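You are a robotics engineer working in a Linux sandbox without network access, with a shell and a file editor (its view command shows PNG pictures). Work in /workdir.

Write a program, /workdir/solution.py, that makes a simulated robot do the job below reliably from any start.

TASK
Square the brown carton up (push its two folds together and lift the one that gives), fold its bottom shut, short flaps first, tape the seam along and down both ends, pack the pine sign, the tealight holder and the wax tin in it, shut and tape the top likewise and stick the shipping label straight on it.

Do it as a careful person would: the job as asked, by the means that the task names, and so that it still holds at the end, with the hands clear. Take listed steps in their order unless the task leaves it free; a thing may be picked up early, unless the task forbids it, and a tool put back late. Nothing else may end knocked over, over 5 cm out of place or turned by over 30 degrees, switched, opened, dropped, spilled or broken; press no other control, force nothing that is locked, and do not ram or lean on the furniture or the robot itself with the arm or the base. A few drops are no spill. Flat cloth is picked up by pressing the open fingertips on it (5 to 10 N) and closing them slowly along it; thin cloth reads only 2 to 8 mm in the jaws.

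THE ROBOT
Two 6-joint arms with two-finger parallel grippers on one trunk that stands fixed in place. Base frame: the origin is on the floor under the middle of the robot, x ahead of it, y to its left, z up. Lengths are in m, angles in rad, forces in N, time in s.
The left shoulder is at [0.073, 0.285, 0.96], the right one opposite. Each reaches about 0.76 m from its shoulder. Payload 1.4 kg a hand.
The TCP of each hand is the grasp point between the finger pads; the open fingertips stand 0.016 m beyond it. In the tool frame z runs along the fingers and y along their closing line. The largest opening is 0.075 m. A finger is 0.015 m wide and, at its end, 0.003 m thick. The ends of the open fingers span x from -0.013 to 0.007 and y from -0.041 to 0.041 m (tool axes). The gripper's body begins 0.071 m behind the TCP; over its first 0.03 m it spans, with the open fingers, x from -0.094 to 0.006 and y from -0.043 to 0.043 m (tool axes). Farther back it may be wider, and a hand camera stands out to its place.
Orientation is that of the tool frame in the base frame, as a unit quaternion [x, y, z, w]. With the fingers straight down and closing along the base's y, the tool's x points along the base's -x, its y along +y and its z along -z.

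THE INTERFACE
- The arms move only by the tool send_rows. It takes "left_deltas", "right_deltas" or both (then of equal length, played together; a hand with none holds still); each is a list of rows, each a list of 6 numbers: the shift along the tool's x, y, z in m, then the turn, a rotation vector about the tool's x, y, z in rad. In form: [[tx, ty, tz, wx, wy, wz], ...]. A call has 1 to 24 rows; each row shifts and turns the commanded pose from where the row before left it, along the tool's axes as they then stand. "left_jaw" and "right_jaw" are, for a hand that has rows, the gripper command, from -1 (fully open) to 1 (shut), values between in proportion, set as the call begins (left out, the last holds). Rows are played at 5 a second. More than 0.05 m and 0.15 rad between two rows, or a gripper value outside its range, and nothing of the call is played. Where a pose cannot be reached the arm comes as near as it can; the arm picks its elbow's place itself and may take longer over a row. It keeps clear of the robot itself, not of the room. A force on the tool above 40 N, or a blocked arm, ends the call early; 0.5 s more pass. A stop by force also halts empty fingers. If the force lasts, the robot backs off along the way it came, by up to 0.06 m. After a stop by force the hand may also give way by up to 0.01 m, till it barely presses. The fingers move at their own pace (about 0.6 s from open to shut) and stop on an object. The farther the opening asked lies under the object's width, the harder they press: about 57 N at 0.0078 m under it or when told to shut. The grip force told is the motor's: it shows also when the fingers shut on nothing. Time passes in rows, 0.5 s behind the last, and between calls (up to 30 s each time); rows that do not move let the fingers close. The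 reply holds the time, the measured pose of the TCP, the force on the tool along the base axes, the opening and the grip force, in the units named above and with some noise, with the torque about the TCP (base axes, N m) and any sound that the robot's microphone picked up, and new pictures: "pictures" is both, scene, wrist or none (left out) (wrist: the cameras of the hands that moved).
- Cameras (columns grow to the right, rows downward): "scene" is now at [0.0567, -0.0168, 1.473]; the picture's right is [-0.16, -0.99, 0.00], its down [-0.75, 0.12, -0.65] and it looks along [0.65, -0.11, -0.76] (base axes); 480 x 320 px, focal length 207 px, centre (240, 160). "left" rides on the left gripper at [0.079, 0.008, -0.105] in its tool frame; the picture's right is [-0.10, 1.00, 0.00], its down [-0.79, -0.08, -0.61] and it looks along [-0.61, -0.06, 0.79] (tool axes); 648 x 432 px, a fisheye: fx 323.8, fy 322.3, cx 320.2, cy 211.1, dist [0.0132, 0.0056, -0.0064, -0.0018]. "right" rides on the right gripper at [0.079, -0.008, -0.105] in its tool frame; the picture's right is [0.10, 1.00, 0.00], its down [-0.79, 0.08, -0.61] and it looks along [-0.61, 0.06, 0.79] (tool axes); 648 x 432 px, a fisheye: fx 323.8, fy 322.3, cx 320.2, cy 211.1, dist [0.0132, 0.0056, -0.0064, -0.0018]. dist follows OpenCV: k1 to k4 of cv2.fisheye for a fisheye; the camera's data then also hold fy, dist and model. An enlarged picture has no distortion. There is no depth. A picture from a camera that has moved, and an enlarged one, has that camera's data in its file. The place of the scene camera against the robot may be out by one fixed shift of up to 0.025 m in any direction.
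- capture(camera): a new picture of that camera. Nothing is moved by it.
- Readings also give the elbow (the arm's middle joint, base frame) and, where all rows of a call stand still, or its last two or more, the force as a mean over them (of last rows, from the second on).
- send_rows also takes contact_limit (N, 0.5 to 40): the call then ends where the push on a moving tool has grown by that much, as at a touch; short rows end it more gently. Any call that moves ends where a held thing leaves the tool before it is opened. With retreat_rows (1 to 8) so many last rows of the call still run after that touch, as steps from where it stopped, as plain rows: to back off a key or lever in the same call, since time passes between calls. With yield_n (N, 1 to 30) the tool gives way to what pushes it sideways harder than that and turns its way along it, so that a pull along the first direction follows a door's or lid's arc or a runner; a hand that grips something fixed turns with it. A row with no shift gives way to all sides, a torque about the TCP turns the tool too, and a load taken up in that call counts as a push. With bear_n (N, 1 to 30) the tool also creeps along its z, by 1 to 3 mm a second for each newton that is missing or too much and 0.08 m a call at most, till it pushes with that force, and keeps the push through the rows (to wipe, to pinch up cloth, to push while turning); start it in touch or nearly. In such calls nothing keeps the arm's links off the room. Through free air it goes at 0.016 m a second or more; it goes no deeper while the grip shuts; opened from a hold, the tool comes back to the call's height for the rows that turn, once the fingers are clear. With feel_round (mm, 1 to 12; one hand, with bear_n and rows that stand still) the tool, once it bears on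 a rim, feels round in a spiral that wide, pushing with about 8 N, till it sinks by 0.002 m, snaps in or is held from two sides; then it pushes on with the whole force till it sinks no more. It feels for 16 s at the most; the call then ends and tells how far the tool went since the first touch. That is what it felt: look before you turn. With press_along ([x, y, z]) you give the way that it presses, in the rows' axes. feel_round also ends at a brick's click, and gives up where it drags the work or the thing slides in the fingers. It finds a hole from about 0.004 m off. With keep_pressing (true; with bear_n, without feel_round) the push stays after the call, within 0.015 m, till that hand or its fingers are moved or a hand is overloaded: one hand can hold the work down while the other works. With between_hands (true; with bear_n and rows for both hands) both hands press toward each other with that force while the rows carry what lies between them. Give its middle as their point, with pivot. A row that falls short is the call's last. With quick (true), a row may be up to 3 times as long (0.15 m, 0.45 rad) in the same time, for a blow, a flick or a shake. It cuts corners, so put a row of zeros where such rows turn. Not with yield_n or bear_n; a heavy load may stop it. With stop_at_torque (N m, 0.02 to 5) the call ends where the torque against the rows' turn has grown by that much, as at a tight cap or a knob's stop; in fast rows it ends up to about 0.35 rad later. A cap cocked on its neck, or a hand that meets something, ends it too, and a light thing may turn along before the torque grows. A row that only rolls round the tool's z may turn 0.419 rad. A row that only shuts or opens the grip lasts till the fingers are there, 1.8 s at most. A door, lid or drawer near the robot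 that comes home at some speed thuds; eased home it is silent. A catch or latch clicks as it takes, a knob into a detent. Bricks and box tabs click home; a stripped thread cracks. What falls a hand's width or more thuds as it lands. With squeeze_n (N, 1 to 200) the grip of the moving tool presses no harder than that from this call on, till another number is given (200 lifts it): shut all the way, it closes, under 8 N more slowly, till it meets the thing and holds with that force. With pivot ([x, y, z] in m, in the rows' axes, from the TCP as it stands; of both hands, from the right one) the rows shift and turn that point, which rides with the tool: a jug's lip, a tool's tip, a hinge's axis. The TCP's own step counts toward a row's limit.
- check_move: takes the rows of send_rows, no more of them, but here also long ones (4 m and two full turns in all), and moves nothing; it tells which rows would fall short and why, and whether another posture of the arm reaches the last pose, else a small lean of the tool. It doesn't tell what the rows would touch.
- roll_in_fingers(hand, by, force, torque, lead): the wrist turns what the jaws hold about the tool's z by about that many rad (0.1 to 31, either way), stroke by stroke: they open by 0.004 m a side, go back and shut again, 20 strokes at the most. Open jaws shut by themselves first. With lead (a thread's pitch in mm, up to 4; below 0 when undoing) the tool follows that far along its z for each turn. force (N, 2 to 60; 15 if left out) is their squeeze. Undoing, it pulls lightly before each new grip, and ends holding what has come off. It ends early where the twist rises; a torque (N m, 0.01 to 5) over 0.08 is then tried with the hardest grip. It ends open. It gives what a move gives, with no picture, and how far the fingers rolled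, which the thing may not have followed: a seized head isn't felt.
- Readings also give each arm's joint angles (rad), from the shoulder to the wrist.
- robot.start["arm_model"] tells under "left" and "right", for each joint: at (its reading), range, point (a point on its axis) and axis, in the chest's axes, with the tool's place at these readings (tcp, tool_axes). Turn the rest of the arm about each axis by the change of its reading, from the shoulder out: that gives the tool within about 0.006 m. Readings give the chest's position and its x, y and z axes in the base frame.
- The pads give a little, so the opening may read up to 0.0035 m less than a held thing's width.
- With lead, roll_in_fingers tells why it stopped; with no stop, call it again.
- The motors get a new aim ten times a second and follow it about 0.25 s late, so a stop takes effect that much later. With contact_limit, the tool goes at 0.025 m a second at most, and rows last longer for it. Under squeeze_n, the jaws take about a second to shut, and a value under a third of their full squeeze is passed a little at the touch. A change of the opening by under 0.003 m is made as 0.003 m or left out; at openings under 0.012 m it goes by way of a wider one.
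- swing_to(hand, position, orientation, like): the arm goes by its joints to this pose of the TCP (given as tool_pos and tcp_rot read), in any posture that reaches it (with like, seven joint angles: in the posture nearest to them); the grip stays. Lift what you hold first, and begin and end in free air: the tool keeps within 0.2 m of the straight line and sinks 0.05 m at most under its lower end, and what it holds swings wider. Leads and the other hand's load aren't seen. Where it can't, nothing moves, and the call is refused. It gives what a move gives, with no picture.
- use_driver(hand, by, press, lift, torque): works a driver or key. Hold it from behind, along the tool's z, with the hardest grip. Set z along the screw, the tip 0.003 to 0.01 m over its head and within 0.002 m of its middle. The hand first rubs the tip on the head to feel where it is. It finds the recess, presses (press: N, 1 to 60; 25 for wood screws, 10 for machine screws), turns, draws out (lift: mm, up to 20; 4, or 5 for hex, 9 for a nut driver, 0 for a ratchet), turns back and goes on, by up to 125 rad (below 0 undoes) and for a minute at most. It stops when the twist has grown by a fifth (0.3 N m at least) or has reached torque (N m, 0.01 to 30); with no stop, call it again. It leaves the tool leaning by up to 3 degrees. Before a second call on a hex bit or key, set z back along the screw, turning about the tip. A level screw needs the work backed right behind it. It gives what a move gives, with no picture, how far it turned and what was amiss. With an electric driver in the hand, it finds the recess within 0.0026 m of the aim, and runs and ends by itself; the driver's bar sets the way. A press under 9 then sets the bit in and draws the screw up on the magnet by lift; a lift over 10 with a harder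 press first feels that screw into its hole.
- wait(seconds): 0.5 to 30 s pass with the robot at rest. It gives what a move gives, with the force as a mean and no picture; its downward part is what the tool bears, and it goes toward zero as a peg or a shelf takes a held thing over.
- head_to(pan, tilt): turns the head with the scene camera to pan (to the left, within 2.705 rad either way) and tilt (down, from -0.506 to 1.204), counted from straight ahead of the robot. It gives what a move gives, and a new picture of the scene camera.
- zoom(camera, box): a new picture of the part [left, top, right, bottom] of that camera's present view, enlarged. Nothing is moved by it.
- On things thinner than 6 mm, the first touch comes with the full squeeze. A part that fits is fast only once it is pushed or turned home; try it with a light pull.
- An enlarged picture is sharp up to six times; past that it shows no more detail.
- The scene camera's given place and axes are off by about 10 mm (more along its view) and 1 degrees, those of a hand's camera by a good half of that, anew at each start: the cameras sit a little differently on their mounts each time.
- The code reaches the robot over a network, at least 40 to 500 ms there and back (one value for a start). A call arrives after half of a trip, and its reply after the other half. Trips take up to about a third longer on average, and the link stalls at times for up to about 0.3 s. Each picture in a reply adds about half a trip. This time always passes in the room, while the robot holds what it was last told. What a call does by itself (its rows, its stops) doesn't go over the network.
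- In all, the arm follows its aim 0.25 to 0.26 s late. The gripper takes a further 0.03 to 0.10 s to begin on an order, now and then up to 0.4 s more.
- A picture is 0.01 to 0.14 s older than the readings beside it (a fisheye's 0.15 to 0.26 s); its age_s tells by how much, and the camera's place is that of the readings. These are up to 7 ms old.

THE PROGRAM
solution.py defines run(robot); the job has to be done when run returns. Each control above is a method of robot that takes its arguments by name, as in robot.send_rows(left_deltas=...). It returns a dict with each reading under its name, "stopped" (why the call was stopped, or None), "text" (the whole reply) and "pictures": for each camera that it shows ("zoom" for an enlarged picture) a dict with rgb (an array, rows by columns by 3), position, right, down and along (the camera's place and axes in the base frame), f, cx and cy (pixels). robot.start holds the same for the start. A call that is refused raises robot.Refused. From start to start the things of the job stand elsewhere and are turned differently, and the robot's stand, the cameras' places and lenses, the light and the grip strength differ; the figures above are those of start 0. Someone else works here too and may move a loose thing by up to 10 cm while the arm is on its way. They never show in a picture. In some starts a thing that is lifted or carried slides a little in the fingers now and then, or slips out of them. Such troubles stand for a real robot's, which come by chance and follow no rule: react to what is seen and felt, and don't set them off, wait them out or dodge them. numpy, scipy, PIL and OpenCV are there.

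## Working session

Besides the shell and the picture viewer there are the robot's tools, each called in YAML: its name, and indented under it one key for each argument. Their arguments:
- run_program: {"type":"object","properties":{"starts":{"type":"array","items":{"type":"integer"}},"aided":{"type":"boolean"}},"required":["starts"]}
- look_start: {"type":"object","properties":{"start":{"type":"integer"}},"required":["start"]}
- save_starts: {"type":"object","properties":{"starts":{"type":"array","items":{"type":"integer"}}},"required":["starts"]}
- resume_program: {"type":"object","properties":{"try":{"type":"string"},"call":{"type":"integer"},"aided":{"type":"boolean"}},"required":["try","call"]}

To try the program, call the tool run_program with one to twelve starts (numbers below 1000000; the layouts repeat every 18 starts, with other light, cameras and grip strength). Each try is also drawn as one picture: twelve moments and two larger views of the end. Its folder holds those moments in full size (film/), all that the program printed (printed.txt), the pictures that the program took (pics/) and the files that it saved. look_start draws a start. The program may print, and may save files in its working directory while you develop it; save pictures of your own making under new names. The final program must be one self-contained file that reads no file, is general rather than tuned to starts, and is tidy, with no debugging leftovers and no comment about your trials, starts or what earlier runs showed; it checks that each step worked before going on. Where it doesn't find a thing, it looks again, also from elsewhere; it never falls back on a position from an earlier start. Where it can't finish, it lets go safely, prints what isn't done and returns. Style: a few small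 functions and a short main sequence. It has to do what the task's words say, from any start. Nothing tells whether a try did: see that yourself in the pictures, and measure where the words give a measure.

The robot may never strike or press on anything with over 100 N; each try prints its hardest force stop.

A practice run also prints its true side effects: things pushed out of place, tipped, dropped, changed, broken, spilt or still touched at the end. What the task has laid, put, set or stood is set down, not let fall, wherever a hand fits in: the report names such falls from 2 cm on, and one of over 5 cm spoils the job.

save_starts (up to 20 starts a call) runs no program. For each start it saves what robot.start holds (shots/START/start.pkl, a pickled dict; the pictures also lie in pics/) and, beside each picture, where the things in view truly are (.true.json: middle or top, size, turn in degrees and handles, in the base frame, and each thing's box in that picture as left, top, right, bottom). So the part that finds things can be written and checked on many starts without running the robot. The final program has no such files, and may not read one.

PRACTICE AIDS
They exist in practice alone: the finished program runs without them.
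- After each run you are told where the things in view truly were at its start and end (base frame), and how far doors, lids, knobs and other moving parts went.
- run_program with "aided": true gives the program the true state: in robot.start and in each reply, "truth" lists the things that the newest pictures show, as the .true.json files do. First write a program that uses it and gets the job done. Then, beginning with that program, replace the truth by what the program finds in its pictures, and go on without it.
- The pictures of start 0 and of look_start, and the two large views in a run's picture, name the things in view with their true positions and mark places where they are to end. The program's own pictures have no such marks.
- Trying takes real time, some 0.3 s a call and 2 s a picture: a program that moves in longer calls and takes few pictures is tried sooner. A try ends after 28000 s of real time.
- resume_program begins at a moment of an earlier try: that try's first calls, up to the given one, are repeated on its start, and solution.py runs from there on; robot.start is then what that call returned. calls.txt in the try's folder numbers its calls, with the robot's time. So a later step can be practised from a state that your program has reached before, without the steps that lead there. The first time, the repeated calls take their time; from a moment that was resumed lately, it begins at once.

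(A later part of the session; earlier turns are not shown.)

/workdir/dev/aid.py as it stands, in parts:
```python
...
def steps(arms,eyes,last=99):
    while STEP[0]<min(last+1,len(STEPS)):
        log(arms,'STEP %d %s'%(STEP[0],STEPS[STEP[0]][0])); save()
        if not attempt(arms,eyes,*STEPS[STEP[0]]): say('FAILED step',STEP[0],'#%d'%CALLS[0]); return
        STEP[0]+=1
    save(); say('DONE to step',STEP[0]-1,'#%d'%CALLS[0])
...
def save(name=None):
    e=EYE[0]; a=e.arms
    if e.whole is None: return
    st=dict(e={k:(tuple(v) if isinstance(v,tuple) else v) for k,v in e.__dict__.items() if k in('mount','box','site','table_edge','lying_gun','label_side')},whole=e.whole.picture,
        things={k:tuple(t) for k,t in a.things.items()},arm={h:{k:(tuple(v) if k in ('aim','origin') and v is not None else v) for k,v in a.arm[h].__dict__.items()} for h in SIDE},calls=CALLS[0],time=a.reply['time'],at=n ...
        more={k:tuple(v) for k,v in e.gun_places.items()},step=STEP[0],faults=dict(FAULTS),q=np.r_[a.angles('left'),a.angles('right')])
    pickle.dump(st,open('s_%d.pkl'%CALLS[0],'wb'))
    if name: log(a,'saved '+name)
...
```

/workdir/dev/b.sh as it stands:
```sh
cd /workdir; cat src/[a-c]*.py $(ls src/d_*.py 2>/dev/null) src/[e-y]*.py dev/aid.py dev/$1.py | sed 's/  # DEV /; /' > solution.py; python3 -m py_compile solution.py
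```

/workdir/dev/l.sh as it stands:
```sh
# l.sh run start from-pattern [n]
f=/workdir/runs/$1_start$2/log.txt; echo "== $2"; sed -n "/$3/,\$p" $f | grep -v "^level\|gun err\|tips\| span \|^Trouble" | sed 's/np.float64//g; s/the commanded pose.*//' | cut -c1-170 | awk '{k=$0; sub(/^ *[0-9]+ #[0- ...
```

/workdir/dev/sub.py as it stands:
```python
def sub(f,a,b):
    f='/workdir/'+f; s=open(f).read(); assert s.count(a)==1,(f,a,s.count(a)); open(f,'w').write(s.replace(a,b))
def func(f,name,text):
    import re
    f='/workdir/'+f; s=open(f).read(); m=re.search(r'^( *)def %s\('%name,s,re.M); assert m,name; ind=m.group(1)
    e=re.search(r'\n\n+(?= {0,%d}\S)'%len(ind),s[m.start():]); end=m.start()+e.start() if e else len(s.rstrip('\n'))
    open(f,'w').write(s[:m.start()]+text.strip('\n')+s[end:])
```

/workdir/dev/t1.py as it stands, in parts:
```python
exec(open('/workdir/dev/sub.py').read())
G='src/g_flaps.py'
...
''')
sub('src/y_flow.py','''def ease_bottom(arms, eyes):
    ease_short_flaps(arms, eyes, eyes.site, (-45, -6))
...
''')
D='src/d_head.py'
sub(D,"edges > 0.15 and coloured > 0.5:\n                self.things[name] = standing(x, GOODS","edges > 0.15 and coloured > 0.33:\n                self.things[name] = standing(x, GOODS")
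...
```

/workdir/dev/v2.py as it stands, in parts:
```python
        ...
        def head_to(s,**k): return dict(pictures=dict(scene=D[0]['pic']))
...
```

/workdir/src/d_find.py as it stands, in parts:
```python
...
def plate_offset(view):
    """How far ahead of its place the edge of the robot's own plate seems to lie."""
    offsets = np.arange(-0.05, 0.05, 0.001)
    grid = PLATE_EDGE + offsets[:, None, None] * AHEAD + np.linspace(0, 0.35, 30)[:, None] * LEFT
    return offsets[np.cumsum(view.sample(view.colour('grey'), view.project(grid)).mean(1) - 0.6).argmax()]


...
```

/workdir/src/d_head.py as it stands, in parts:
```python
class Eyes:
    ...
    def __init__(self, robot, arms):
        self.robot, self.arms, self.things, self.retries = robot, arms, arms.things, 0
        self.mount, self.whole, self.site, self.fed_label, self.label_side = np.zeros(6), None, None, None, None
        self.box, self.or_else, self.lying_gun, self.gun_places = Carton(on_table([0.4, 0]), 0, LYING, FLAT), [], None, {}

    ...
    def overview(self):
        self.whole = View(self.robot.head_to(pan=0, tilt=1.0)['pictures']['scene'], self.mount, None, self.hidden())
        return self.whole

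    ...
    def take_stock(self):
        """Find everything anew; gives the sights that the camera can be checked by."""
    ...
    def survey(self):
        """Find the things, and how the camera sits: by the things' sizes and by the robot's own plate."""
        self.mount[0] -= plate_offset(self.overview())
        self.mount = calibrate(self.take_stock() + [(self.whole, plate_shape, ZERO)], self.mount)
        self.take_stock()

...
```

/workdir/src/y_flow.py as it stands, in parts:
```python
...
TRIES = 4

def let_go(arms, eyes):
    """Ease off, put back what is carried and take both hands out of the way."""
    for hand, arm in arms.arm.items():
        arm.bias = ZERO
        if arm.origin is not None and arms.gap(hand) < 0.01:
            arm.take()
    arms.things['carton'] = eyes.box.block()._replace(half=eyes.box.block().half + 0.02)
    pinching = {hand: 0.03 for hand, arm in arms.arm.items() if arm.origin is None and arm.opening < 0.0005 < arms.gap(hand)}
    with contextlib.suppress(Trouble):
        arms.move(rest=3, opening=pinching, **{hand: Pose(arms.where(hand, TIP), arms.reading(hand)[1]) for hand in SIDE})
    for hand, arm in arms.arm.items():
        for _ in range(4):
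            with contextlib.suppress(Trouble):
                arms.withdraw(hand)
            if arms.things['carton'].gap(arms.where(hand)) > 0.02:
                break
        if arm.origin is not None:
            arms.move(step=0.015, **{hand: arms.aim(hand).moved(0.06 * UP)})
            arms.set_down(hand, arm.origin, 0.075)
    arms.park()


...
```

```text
truly, parts that move: brown carton left bottom flap turns from 90 (shut) to 0 (open) degrees: 0 at the start, 0 to 0 on the way, -0 at the end; brown carton left wall turns from 90 (shut) to 0 (open) degrees: 2 at the start, 2 to 135 on the way, 91.9 at the end; brown carton front bottom flap turns from 90 (shut) to 0 (open) degrees: 0 at the start, 0 to 1.1 on the way, 1 at the end; brown carton back bottom flap turns from 90 (shut) to 0 (open) degrees: 0 at the start, 0 to 0 on the way, 0 at the end; brown carton left top flap turns from 90 (shut) to 0 (open) degrees: 0 at the start, 0 to 0 on the way, 0 at the end; brown carton front top flap turns from 90 (shut) to 0 (open) degrees: 0 at the start, 0 to 0 on the way, 0 at the end; brown carton back wall turns from 90 (shut) to 0 (open) degrees: 178 at the start, 45 to 178 on the way, 88.1 at the end; brown carton back top flap turns from 90 (shut) to 0 (open) degrees: 0 at the start, 0 to 0 on the way, 0 at the end
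#111 T move_gun>put_gun>set_down>travel>play>play: the arm was stopped: stopped in row 7 (left hand): the held thing left the tool; the commanded pose is now the
DONE to step 2 #168

start 158: the program ran to its end; ended at 353 s after 154 calls; force stops 0; side effects: none; picture: runs/216_start158/film.png
truly, at the start (base frame, m): pine sign middle [0.267, -0.421, 0.764], turned 57.0 degrees; brown carton inside top [0.285, -0.005, 0.818], turned -90.0 degrees; tealight holder middle [0.394, -0.45, 0.775], turned 51.0 degrees; wax tin middle [0.337, -0.53, 0.769], turned 55.0 degrees; shipping label middle [0.405, 0.357, 0.83], turned -90.0 degrees; brown carton left bottom flap middle [0.245, 0.025, 0.748], turned to 0.0 degrees (shut 90.0, open 0.0); brown carton left wall middle [0.33, 0.025, 0.748], turned to 2.0 degrees (shut 90.0, open 0.0); brown carton front bottom flap middle [0.241, -0.005, 0.742], turned to 0.0 degrees (shut 90.0, open 0.0); red work board middle [0.324, -0.462, 0.747], turned 55.0 degrees; brown carton left top flap middle [0.415, 0.025, 0.748], turned to 0.0 degrees (shut 90.0, open 0.0); brown carton front top flap middle [0.419, -0.005, 0.742], turned to 0.0 degrees (shut 90.0, open 0.0); brown carton back bottom flap middle [0.241, -0.155, 0.751], turned to 0.0 degrees (shut 90.0, open 0.0); brown carton right wall middle [0.33, -0.185, 0.744], turned to 2.0 degrees (shut 90.0, open 0.0); brown carton back wall middle [0.33, -0.155, 0.751], turned to 178.0 degrees (shut 90.0, open 0.0); brown carton right top flap middle [0.415, -0.185, 0.744], turned to -0.0 degrees (shut 90.0, open 0.0); red tape gun middle [0.334, 0.217, 0.784], turned 0.0 degrees
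truly, at the end (base frame, m): brown carton middle [0.333, -0.137, 0.742], turned -88.0 degrees; pine sign middle [0.267, -0.421, 0.764], turned 57.0 degrees; tealight holder middle [0.394, -0.45, 0.775], turned 51.0 degrees; wax tin middle [0.337, -0.53, 0.769], turned 55.0 degrees; brown carton back wall middle [0.333, -0.132, 0.895], turned to 88.0 degrees (shut 90.0, open 0.0); brown carton right wall middle [0.336, -0.241, 0.819], turned to 92.0 degrees (shut 90.0, open 0.0); brown carton left wall middle [0.33, -0.028, 0.819], turned to 92.0 degrees (shut 90.0, open 0.0); brown carton back bottom flap middle [0.244, -0.135, 0.895], turned to 0.0 degrees (shut 90.0, open 0.0); brown carton right bottom flap middle [0.252, -0.244, 0.819], turned to -0.0 degrees (shut 90.0, open 0.0); brown carton left bottom flap middle [0.245, -0.031, 0.819], turned to 0.0 degrees (shut 90.0, open 0.0); brown carton back top flap middle [0.422, -0.129, 0.895], turned to 0.0 degrees (shut 90.0, open 0.0); brown carton left top flap middle [0.414, -0.025, 0.819], turned to 0.3 degrees (shut 90.0, open 0.0); brown carton right top flap middle [0.421, -0.239, 0.819], turned to -0.0 degrees (shut 90.0, open 0.0); black work board middle [0.34, 0.285, 0.747], turned -90.0 degrees; red tape gun middle [0.267, 0.33, 0.784], turned -96.0 degrees; brown carton front bottom flap middle [0.244, -0.14, 0.742], turned to 0.2 degrees (shut 90.0, open 0.0)
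truly, parts that move: brown carton left bottom flap turns from 90 (shut) to 0 (open) degrees: 0 at the start, 0 to 0 on the way, 0 at the end; brown carton left wall turns from 90 (shut) to 0 (open) degrees: 2 at the start, 2 to 135 on the way, 92 at the end; brown carton front bottom flap turns from 90 (shut) to 0 (open) degrees: 0 at the start, 0 to 0.2 on the way, 0.2 at the end; brown carton left top flap turns from 90 (shut) to 0 (open) degrees: 0 at the start, 0 to 0.3 on the way, 0.3 at the end; brown carton front top flap turns from 90 (shut) to 0 (open) degrees: 0 at the start, 0 to 0.1 on the way, 0.1 at the end; brown carton back bottom flap turns from 90 (shut) to 0 (open) degrees: 0 at the start, 0 to 0 on the way, 0 at the end; brown carton right wall turns from 90 (shut) to 0 (open) degrees: 2 at the start, 2 to 135 on the way, 92 at the end; brown carton back wall turns from 90 (shut) to 0 (open) degrees: 178 at the start, 45 to 178 on the way, 88 at the end
DONE to step 2 #153

start 160: the program ran to its end; ended at 339 s after 160 calls; force stops 0; side effects: none; picture: runs/216_start160/film.png
truly, at the start (base frame, m): brown carton middle [0.287, 0.086, 0.742], turned -77.0 degrees; pine sign middle [0.4, -0.382, 0.764], turned 99.0 degrees; brown carton inside top [0.244, 0.075, 0.818], turned -77.0 degrees; tealight holder middle [0.513, -0.317, 0.775], turned 93.0 degrees; wax tin middle [0.525, -0.414, 0.769], turned 97.0 degrees; shipping label middle [0.441, 0.447, 0.83], turned -85.0 degrees; brown carton left wall middle [0.28, 0.115, 0.748], turned to 2.0 degrees (shut 90.0, open 0.0); brown carton back wall middle [0.322, -0.06, 0.751], turned to 178.0 degrees (shut 90.0, open 0.0); brown carton left top flap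 middle [0.363, 0.134, 0.748], turned to 0.0 degrees (shut 90.0, open 0.0); brown carton back bottom flap middle [0.235, -0.081, 0.751], turned to 0.0 degrees (shut 90.0, open 0.0); brown carton front top flap middle [0.373, 0.106, 0.742], turned to 0.0 degrees (shut 90.0, open 0.0); brown carton left bottom flap middle [0.197, 0.095, 0.748], turned to 0.0 degrees (shut 90.0, open 0.0); brown carton back top flap middle [0.408, -0.04, 0.751], turned to 0.0 degrees (shut 90.0, open 0.0); brown carton front bottom flap middle [0.201, 0.065, 0.742], turned to 0.0 degrees (shut 90.0, open 0.0); red tape gun middle [0.382, 0.302, 0.784], turned 5.0 degrees; carton leaflet middle [0.578, -0.021, 0.873], turned -90.0 degrees
truly, at the end (base frame, m): brown carton middle [0.355, -0.132, 0.742], turned -92.0 degrees; pine sign middle [0.4, -0.382, 0.764], turned 99.0 degrees; brown carton inside top [0.31, -0.131, 0.818], turned -92.0 degrees; tealight holder middle [0.513, -0.317, 0.775], turned 93.0 degrees; wax tin middle [0.525, -0.414, 0.769], turned 97.0 degrees; shipping label middle [0.441, 0.447, 0.83], turned -85.0 degrees; brown carton back wall middle [0.355, -0.127, 0.895], turned to 88.1 degrees (shut 90.0, open 0.0); brown carton right wall middle [0.352, -0.236, 0.819], turned to 91.9 degrees (shut 90.0, open 0.0); brown carton left wall middle [0.359, -0.023, 0.819], turned to 91.9 degrees (shut 90.0, open 0.0); brown carton back bottom flap middle [0.266, -0.124, 0.895], turned to 0.0 degrees (shut 90.0, open 0.0); brown carton right bottom flap middle [0.267, -0.234, 0.819], turned to -0.0 degrees (shut 90.0, open 0.0); brown carton left bottom flap middle [0.274, -0.02, 0.819], turned to 0.0 degrees (shut 90.0, open 0.0); brown carton back top flap middle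 [0.444, -0.13, 0.895], turned to 0.0 degrees (shut 90.0, open 0.0); brown carton left top flap middle [0.444, -0.026, 0.819], turned to 0.0 degrees (shut 90.0, open 0.0); brown carton right top flap middle [0.437, -0.239, 0.819], turned to 0.0 degrees (shut 90.0, open 0.0); brown carton front bottom flap middle [0.266, -0.129, 0.742], turned to 0.1 degrees (shut 90.0, open 0.0)
truly, parts that move: brown carton left wall turns from 90 (shut) to 0 (open) degrees: 2 at the start, 2 to 135 on the way, 91.9 at the end; brown carton back wall turns from 90 (shut) to 0 (open) degrees: 178 at the start, 45 to 178 on the way, 88.1 at the end; brown carton left top flap turns from 90 (shut) to 0 (open) degrees: 0 at the start, 0 to 0 on the way, 0 at the end; brown carton back bottom flap turns from 90 (shut) to 0 (open) degrees: 0 at the start, 0 to 0 on the way, 0 at the end; brown carton front top flap turns from 90 (shut) to 0 (open) degrees: 0 at the start, 0 to 1.3 on the way, 1.3 at the end; brown carton left bottom flap turns from 90 (shut) to 0 (open) degrees: 0 at the start, 0 to 0 on the way, 0 at the end; brown carton back top flap turns from 90 (shut) to 0 (open) degrees: 0 at the start, 0 to 0 on the way, 0 at the end; brown carton front bottom flap turns from 90 (shut) to 0 (open) degrees: 0 at the start, 0 to 0.1 on the way, 0.1 at the end
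DONE to step 2 #159

start 166: the program ran to its end; ended at 349 s after 162 calls; force stops 0; side effects: none; picture: runs/216_start166/film.png
truly, at the start (base frame, m): pine sign middle [0.517, -0.491, 0.764], turned -33.0 degrees; brown carton inside top [0.453, -0.12, 0.818], turned -94.0 degrees; tealight holder middle [0.49, -0.618, 0.775], turned -39.0 degrees; wax tin middle [0.409, -0.562, 0.769], turned -35.0 degrees; shipping label middle [0.588, 0.34, 0.83], turned -95.0 degrees; brown carton left bottom flap middle [0.415, -0.087, 0.748], turned to 0.0 degrees (shut 90.0, open 0.0); brown carton front bottom flap middle [0.409, -0.117, 0.742], turned to 0.0 degrees (shut 90.0, open 0.0); brown carton left wall middle [0.499, -0.093, 0.748], turned to 2.0 degrees (shut 90.0, open 0.0); brown carton back bottom flap middle [0.399, -0.266, 0.751], turned to 0.0 degrees (shut 90.0, open 0.0); red work board middle [0.477, -0.548, 0.747], turned -35.0 degrees; red tape gun middle [0.504, 0.207, 0.784], turned -5.0 degrees; brown carton right bottom flap middle [0.4, -0.297, 0.744], turned to -0.0 degrees (shut 90.0, open 0.0); brown carton left top flap middle [0.584, -0.099, 0.748], turned to 0.0 degrees (shut 90.0, open 0.0); brown carton back wall middle [0.487, -0.272, 0.751], turned to 178.0 degrees (shut 90.0, open 0.0); black work board middle [0.516, 0.274, 0.747], turned -95.0 degrees
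truly, at the end (base frame, m): brown carton middle [0.432, -0.131, 0.742], turned -95.0 degrees; pine sign middle [0.517, -0.491, 0.764], turned -33.0 degrees; brown carton inside top [0.388, -0.128, 0.818], turned -95.0 degrees; wax tin middle [0.409, -0.562, 0.769], turned -35.0 degrees; shipping label middle [0.588, 0.34, 0.83], turned -95.0 degrees; brown carton back wall middle [0.433, -0.126, 0.895], turned to 88.1 degrees (shut 90.0, open 0.0); brown carton right wall middle [0.424, -0.235, 0.819], turned to 91.9 degrees (shut 90.0, open 0.0); brown carton left wall middle [0.441, -0.022, 0.819], turned to 91.9 degrees (shut 90.0, open 0.0); brown carton back bottom flap middle [0.344, -0.119, 0.895], turned to 0.0 degrees (shut 90.0, open 0.0); brown carton right bottom flap middle [0.339, -0.228, 0.819], turned to 0.0 degrees (shut 90.0, open 0.0); brown carton left top flap middle [0.526, -0.029, 0.819], turned to 0.0 degrees (shut 90.0, open 0.0); brown carton back top flap middle [0.521, -0.133, 0.895], turned to 0.0 degrees (shut 90.0, open 0.0); brown carton right top flap middle [0.508, -0.242, 0.819], turned to -0.0 degrees (shut 90.0, open 0.0); brown carton left bottom flap middle [0.356, -0.015, 0.819], turned to 0.0 degrees (shut 90.0, open 0.0); black work board middle [0.516, 0.274, 0.747], turned -95.0 degrees; brown carton front bottom flap middle [0.344, -0.124, 0.742], turned to 0.1 degrees (shut 90.0, open 0.0)
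truly, parts that move: brown carton left bottom flap turns from 90 (shut) to 0 (open) degrees: 0 at the start, 0 to 0 on the way, 0 at the end; brown carton front bottom flap turns from 90 (shut) to 0 (open) degrees: 0 at the start, 0 to 0.1 on the way, 0.1 at the end; brown carton left wall turns from 90 (shut) to 0 (open) degrees: 2 at the start, 2 to 135 on the way, 91.9 at the end; brown carton back bottom flap turns from 90 (shut) to 0 (open) degrees: 0 at the start, 0 to 0 on the way, 0 at the end; brown carton right bottom flap turns from 90 (shut) to 0 (open) degrees: -0 at the start, -0 to -0 on the way, 0 at the end; brown carton left top flap turns from 90 (shut) to 0 (open) degrees: 0 at the start, 0 to 0 on the way, 0 at the end; brown carton back wall turns from 90 (shut) to 0 (open) degrees: 178 at the start, 45 to 178 on the way, 88.1 at the end; brown carton front top flap turns from 90 (shut) to 0 (open) degrees: 0 at the start, 0 to 0.1 on the way, 0 at the end
DONE to step 2 #161

start 169: the program ran to its end; ended at 327 s after 162 calls; force stops 0; side effects: none; picture: runs/216_start169/film.png
truly, at the start (base frame, m): pine sign middle [0.495, -0.566, 0.764], turned 175.0 degrees; brown carton inside top [0.409, -0.025, 0.818], turned -86.0 degrees; tealight holder middle [0.461, -0.44, 0.775], turned 169.0 degrees; wax tin middle [0.558, -0.453, 0.769], turned 173.0 degrees; shipping label middle [0.563, 0.333, 0.83], turned -93.0 degrees; brown carton back bottom flap middle [0.375, -0.177, 0.751], turned to 0.0 degrees (shut 90.0, open 0.0); brown carton left bottom flap middle [0.367, 0.003, 0.748], turned to 0.0 degrees (shut 90.0, open 0.0); brown carton front bottom flap middle [0.365, -0.028, 0.742], turned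 to 0.0 degrees (shut 90.0, open 0.0); brown carton back wall middle [0.464, -0.171, 0.751], turned to 178.0 degrees (shut 90.0, open 0.0); brown carton left wall middle [0.452, 0.008, 0.748], turned to 2.0 degrees (shut 90.0, open 0.0); brown carton back top flap middle [0.553, -0.166, 0.751], turned to 0.0 degrees (shut 90.0, open 0.0); red tape gun middle [0.484, 0.197, 0.784], turned -3.0 degrees; brown carton left top flap middle [0.537, 0.014, 0.748], turned to 0.0 degrees (shut 90.0, open 0.0); brown carton front top flap middle [0.543, -0.016, 0.742], turned to 0.0 degrees (shut 90.0, open 0.0); black work board middle [0.494, 0.264, 0.747], turned -93.0 degrees; red work board middle [0.504, -0.496, 0.747], turned 173.0 degrees
truly, at the end (base frame, m): brown carton middle [0.405, -0.128, 0.742], turned -93.0 degrees; pine sign middle [0.495, -0.566, 0.764], turned 175.0 degrees; brown carton inside top [0.36, -0.125, 0.818], turned -93.0 degrees; tealight holder middle [0.461, -0.44, 0.775], turned 169.0 degrees; wax tin middle [0.558, -0.453, 0.769], turned 173.0 degrees; shipping label middle [0.563, 0.333, 0.83], turned -93.0 degrees; brown carton back wall middle [0.405, -0.126, 0.895], turned to 89.3 degrees (shut 90.0, open 0.0); brown carton left wall middle [0.411, -0.02, 0.819], turned to 90.7 degrees (shut 90.0, open 0.0); brown carton right wall middle [0.398, -0.233, 0.819], turned to 90.7 degrees (shut 90.0, open 0.0); brown carton back bottom flap middle [0.316, -0.12, 0.895], turned to 0.0 degrees (shut 90.0, open 0.0); brown carton right bottom flap middle [0.313, -0.228, 0.819], turned to 0.1 degrees (shut 90.0, open 0.0); brown carton left top flap middle [0.496, -0.025, 0.819], turned to 0.0 degrees (shut 90.0, open 0.0); brown carton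 left bottom flap middle [0.326, -0.015, 0.819], turned to 0.0 degrees (shut 90.0, open 0.0); brown carton back top flap middle [0.493, -0.131, 0.895], turned to 0.0 degrees (shut 90.0, open 0.0); brown carton right top flap middle [0.483, -0.238, 0.819], turned to -0.0 degrees (shut 90.0, open 0.0); black work board middle [0.494, 0.264, 0.747], turned -93.0 degrees
truly, parts that move: brown carton back bottom flap turns from 90 (shut) to 0 (open) degrees: 0 at the start, 0 to 0 on the way, 0 at the end; brown carton left bottom flap turns from 90 (shut) to 0 (open) degrees: 0 at the start, 0 to 0 on the way, 0 at the end; brown carton front bottom flap turns from 90 (shut) to 0 (open) degrees: 0 at the start, 0 to 0.2 on the way, 0.2 at the end; brown carton back wall turns from 90 (shut) to 0 (open) degrees: 178 at the start, 45 to 178 on the way, 89.3 at the end; brown carton left wall turns from 90 (shut) to 0 (open) degrees: 2 at the start, 2 to 135 on the way, 90.7 at the end; brown carton back top flap turns from 90 (shut) to 0 (open) degrees: 0 at the start, 0 to 0 on the way, 0 at the end; brown carton left top flap turns from 90 (shut) to 0 (open) degrees: 0 at the start, 0 to 0 on the way, 0 at the end; brown carton front top flap turns from 90 (shut) to 0 (open) degrees: 0 at the start, 0 to 0.1 on the way, 0.1 at the end
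DONE to step 2 #161
```

```bash
cd /workdir && python3 dev/spans.py 216 all; sh dev/l.sh 216 154 "STEP 1" 22;  sh dev/l.sh 216 101 "STEP 2" 40 | grep -v BOX
```

```text
11 10
[[ 0.8  2.5  5.   6.9 13.1 31.7]
 [ 0.9  2.5  5.2  7.1 13.9 31.9]
 [ 1.4  3.6  6.8  9.  17.8 36.5]
 [ 1.6  4.2  8.2 11.  21.2 55.6]
 [ 1.7  4.2  8.2 11.  21.2 68.4]]
[[-4.   1.  -1.  -3. ]
 [-4.   1.4 -0.6 -2.6]
 [-3.   3.   1.5  0. ]
 [-0.9  5.6  7.   5.5]
 [ 0.   7.   7.   6. ]]
216_start1000 [1.5, 2.6, 6.5, 8.6, 21.2, 68.4] [-4, 4, 0, -1] ['86', '71'] ('0.403', '0.186')  [-2, 4] 0.007
216_start101 [1.2, 70.7] [-2, -12] ['2'] ('0.418', '0.096')  [0, 0] 0.0059
216_start101 [1.2, 4.1, 7.7, 10.0, 17.3, 31.7] [-4, 4, 3, 1] ['83', '69'] ('0.430', '0.063')  [0, 0] 0.0059
216_start115 [1.7, 4.2, 8.2, 11.0, 21.2, 39.5] [-3, 1, -1, -3] ['83', '68'] ('0.405', '-0.023')  [-3, -2] 0.0059
216_start117 [1.0, 3.3, 5.4, 7.3, 14.9, 32.2] [0, 3, 4, 3] ['85', '71'] ('0.381', '0.039')  [0, 2] 0.0058
216_start119 [1.4, 4.2, 8.0, 10.5, 19.7, 34.7] [-3, 3, 1, 1] ['81', '68'] ('0.432', '0.061')  [3, 4] 0.0059
216_start154 [1.3, 3.3, 5.7, 8.0, 13.1, 39.0] [-2, 7, 7, 6] ['86', '70'] ('0.406', '0.186')  [-3, 0] 0.0063
216_start158 [0.8, 2.7, 5.6, 7.9, 15.5, 35.8] [-3, 2, 0, -1] ['85', '69'] ('0.332', '-0.006')  [-1, 2] 0.0065
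216_start160 [1.0, 2.5, 5.0, 6.9, 15.1, 32.8] [-3, 2, 1, -2] ['85', '70'] ('0.354', '0.045')  [0, -1] 0.0059
216_start166 [1.5, 3.9, 7.1, 9.3, 18.3, 39.9] [-3, 4, 7, 5] ['84', '70'] ('0.438', '-0.011')  [5, 3] 0.0058
216_start169 [1.5, 4.1, 8.2, 10.9, 21.0, 37.2] [-3, 2, 2, -1] ['82', '68'] ('0.409', '-0.020')  [-3, -3] 0.0058
== 154
 178 #103 STEP 1 laying the tape gun aside
 178 #104 > pick_gun
 189 #108 pick held up 2
#111 T move_gun>put_gun>set_down>travel>play>play: the arm was stopped: stopped in row 7 (left hand): the held thing left the tool; 
 194 #112 > let_go
     #114 REACH right [ 0.232 -0.499  1.039] [-0.9  0.1  1.4  1.6 -0.  -0. ] [-0.06]
 204 #123 > pick_gun
 215 #127 pick held up 3
 225 #131 down 22 held up -1 F(0 0 1)
 226 #132 down 11 held up -1 F(0 -1 1)
 227 #133 down 2 held up 0 F(0 0 1)
 229 #134 down -7 held up 8 F(-1 -1 7)
 237 #139 STEP 2 squaring the carton up
 237 #140 > lay_out
 237 #140 > push_folds
 260 #152 BOX 0 (0.406 0.186) y-6 a56
 268 #155 BOX 0 (0.396 0.036) y-4 a86
 283 #159 BOX 0 (0.397 0.024) y-4 a70
 283 #159 > press_over
 307 #168 BOX 0 (0.389 -0.027) y-2 a92
DONE to step 2 #168
== 101
 206 #120 STEP 2 squaring the carton up
 206 #121 > lay_out
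 228 #137 > push_folds
 244 #147 > lay_out
 254 #155 > push_folds
 294 #174 > press_over
DONE to step 2 #183
```

```bash
cd /workdir && python3 - <<'P'
exec(open('/workdir/dev/sub.py').read())
sub('src/y_flow.py',"""                let_go(arms, eyes)
                eyes.take_stock()
""","""                let_go(arms, eyes)
            if count and step is not look_round:
                eyes.take_stock()
""")
sub('src/d_head.py',"self.robot, self.arms, self.things, self.retries = robot, arms, arms.things, 0","self.robot, self.arms, self.things, self.pan, self.retries = robot, arms, arms.things, 0, 0")
sub('src/d_head.py',"head_to(pan=0, tilt=1.0)","head_to(pan=self.pan, tilt=1.0)")
sub('src/d_head.py',"""        self.mount[0] -= plate_offset(self.overview())
""","""        self.mount, self.pan = np.zeros(6), (0, 0.1, -0.1)[self.retries % 3]
        self.mount[0] -= plate_offset(self.overview())
""")
sub('dev/aid.py',"'lying_gun','label_side')}","'lying_gun','label_side','pan')}")
P
cat > dev/m1.py <<'P'
TRACE=set(); SHOW='zoom'; TRIES=3
def main(arms,eyes):
    steps(arms,eyes)
P
sh dev/b.sh m1
```

```text
(no output)
```

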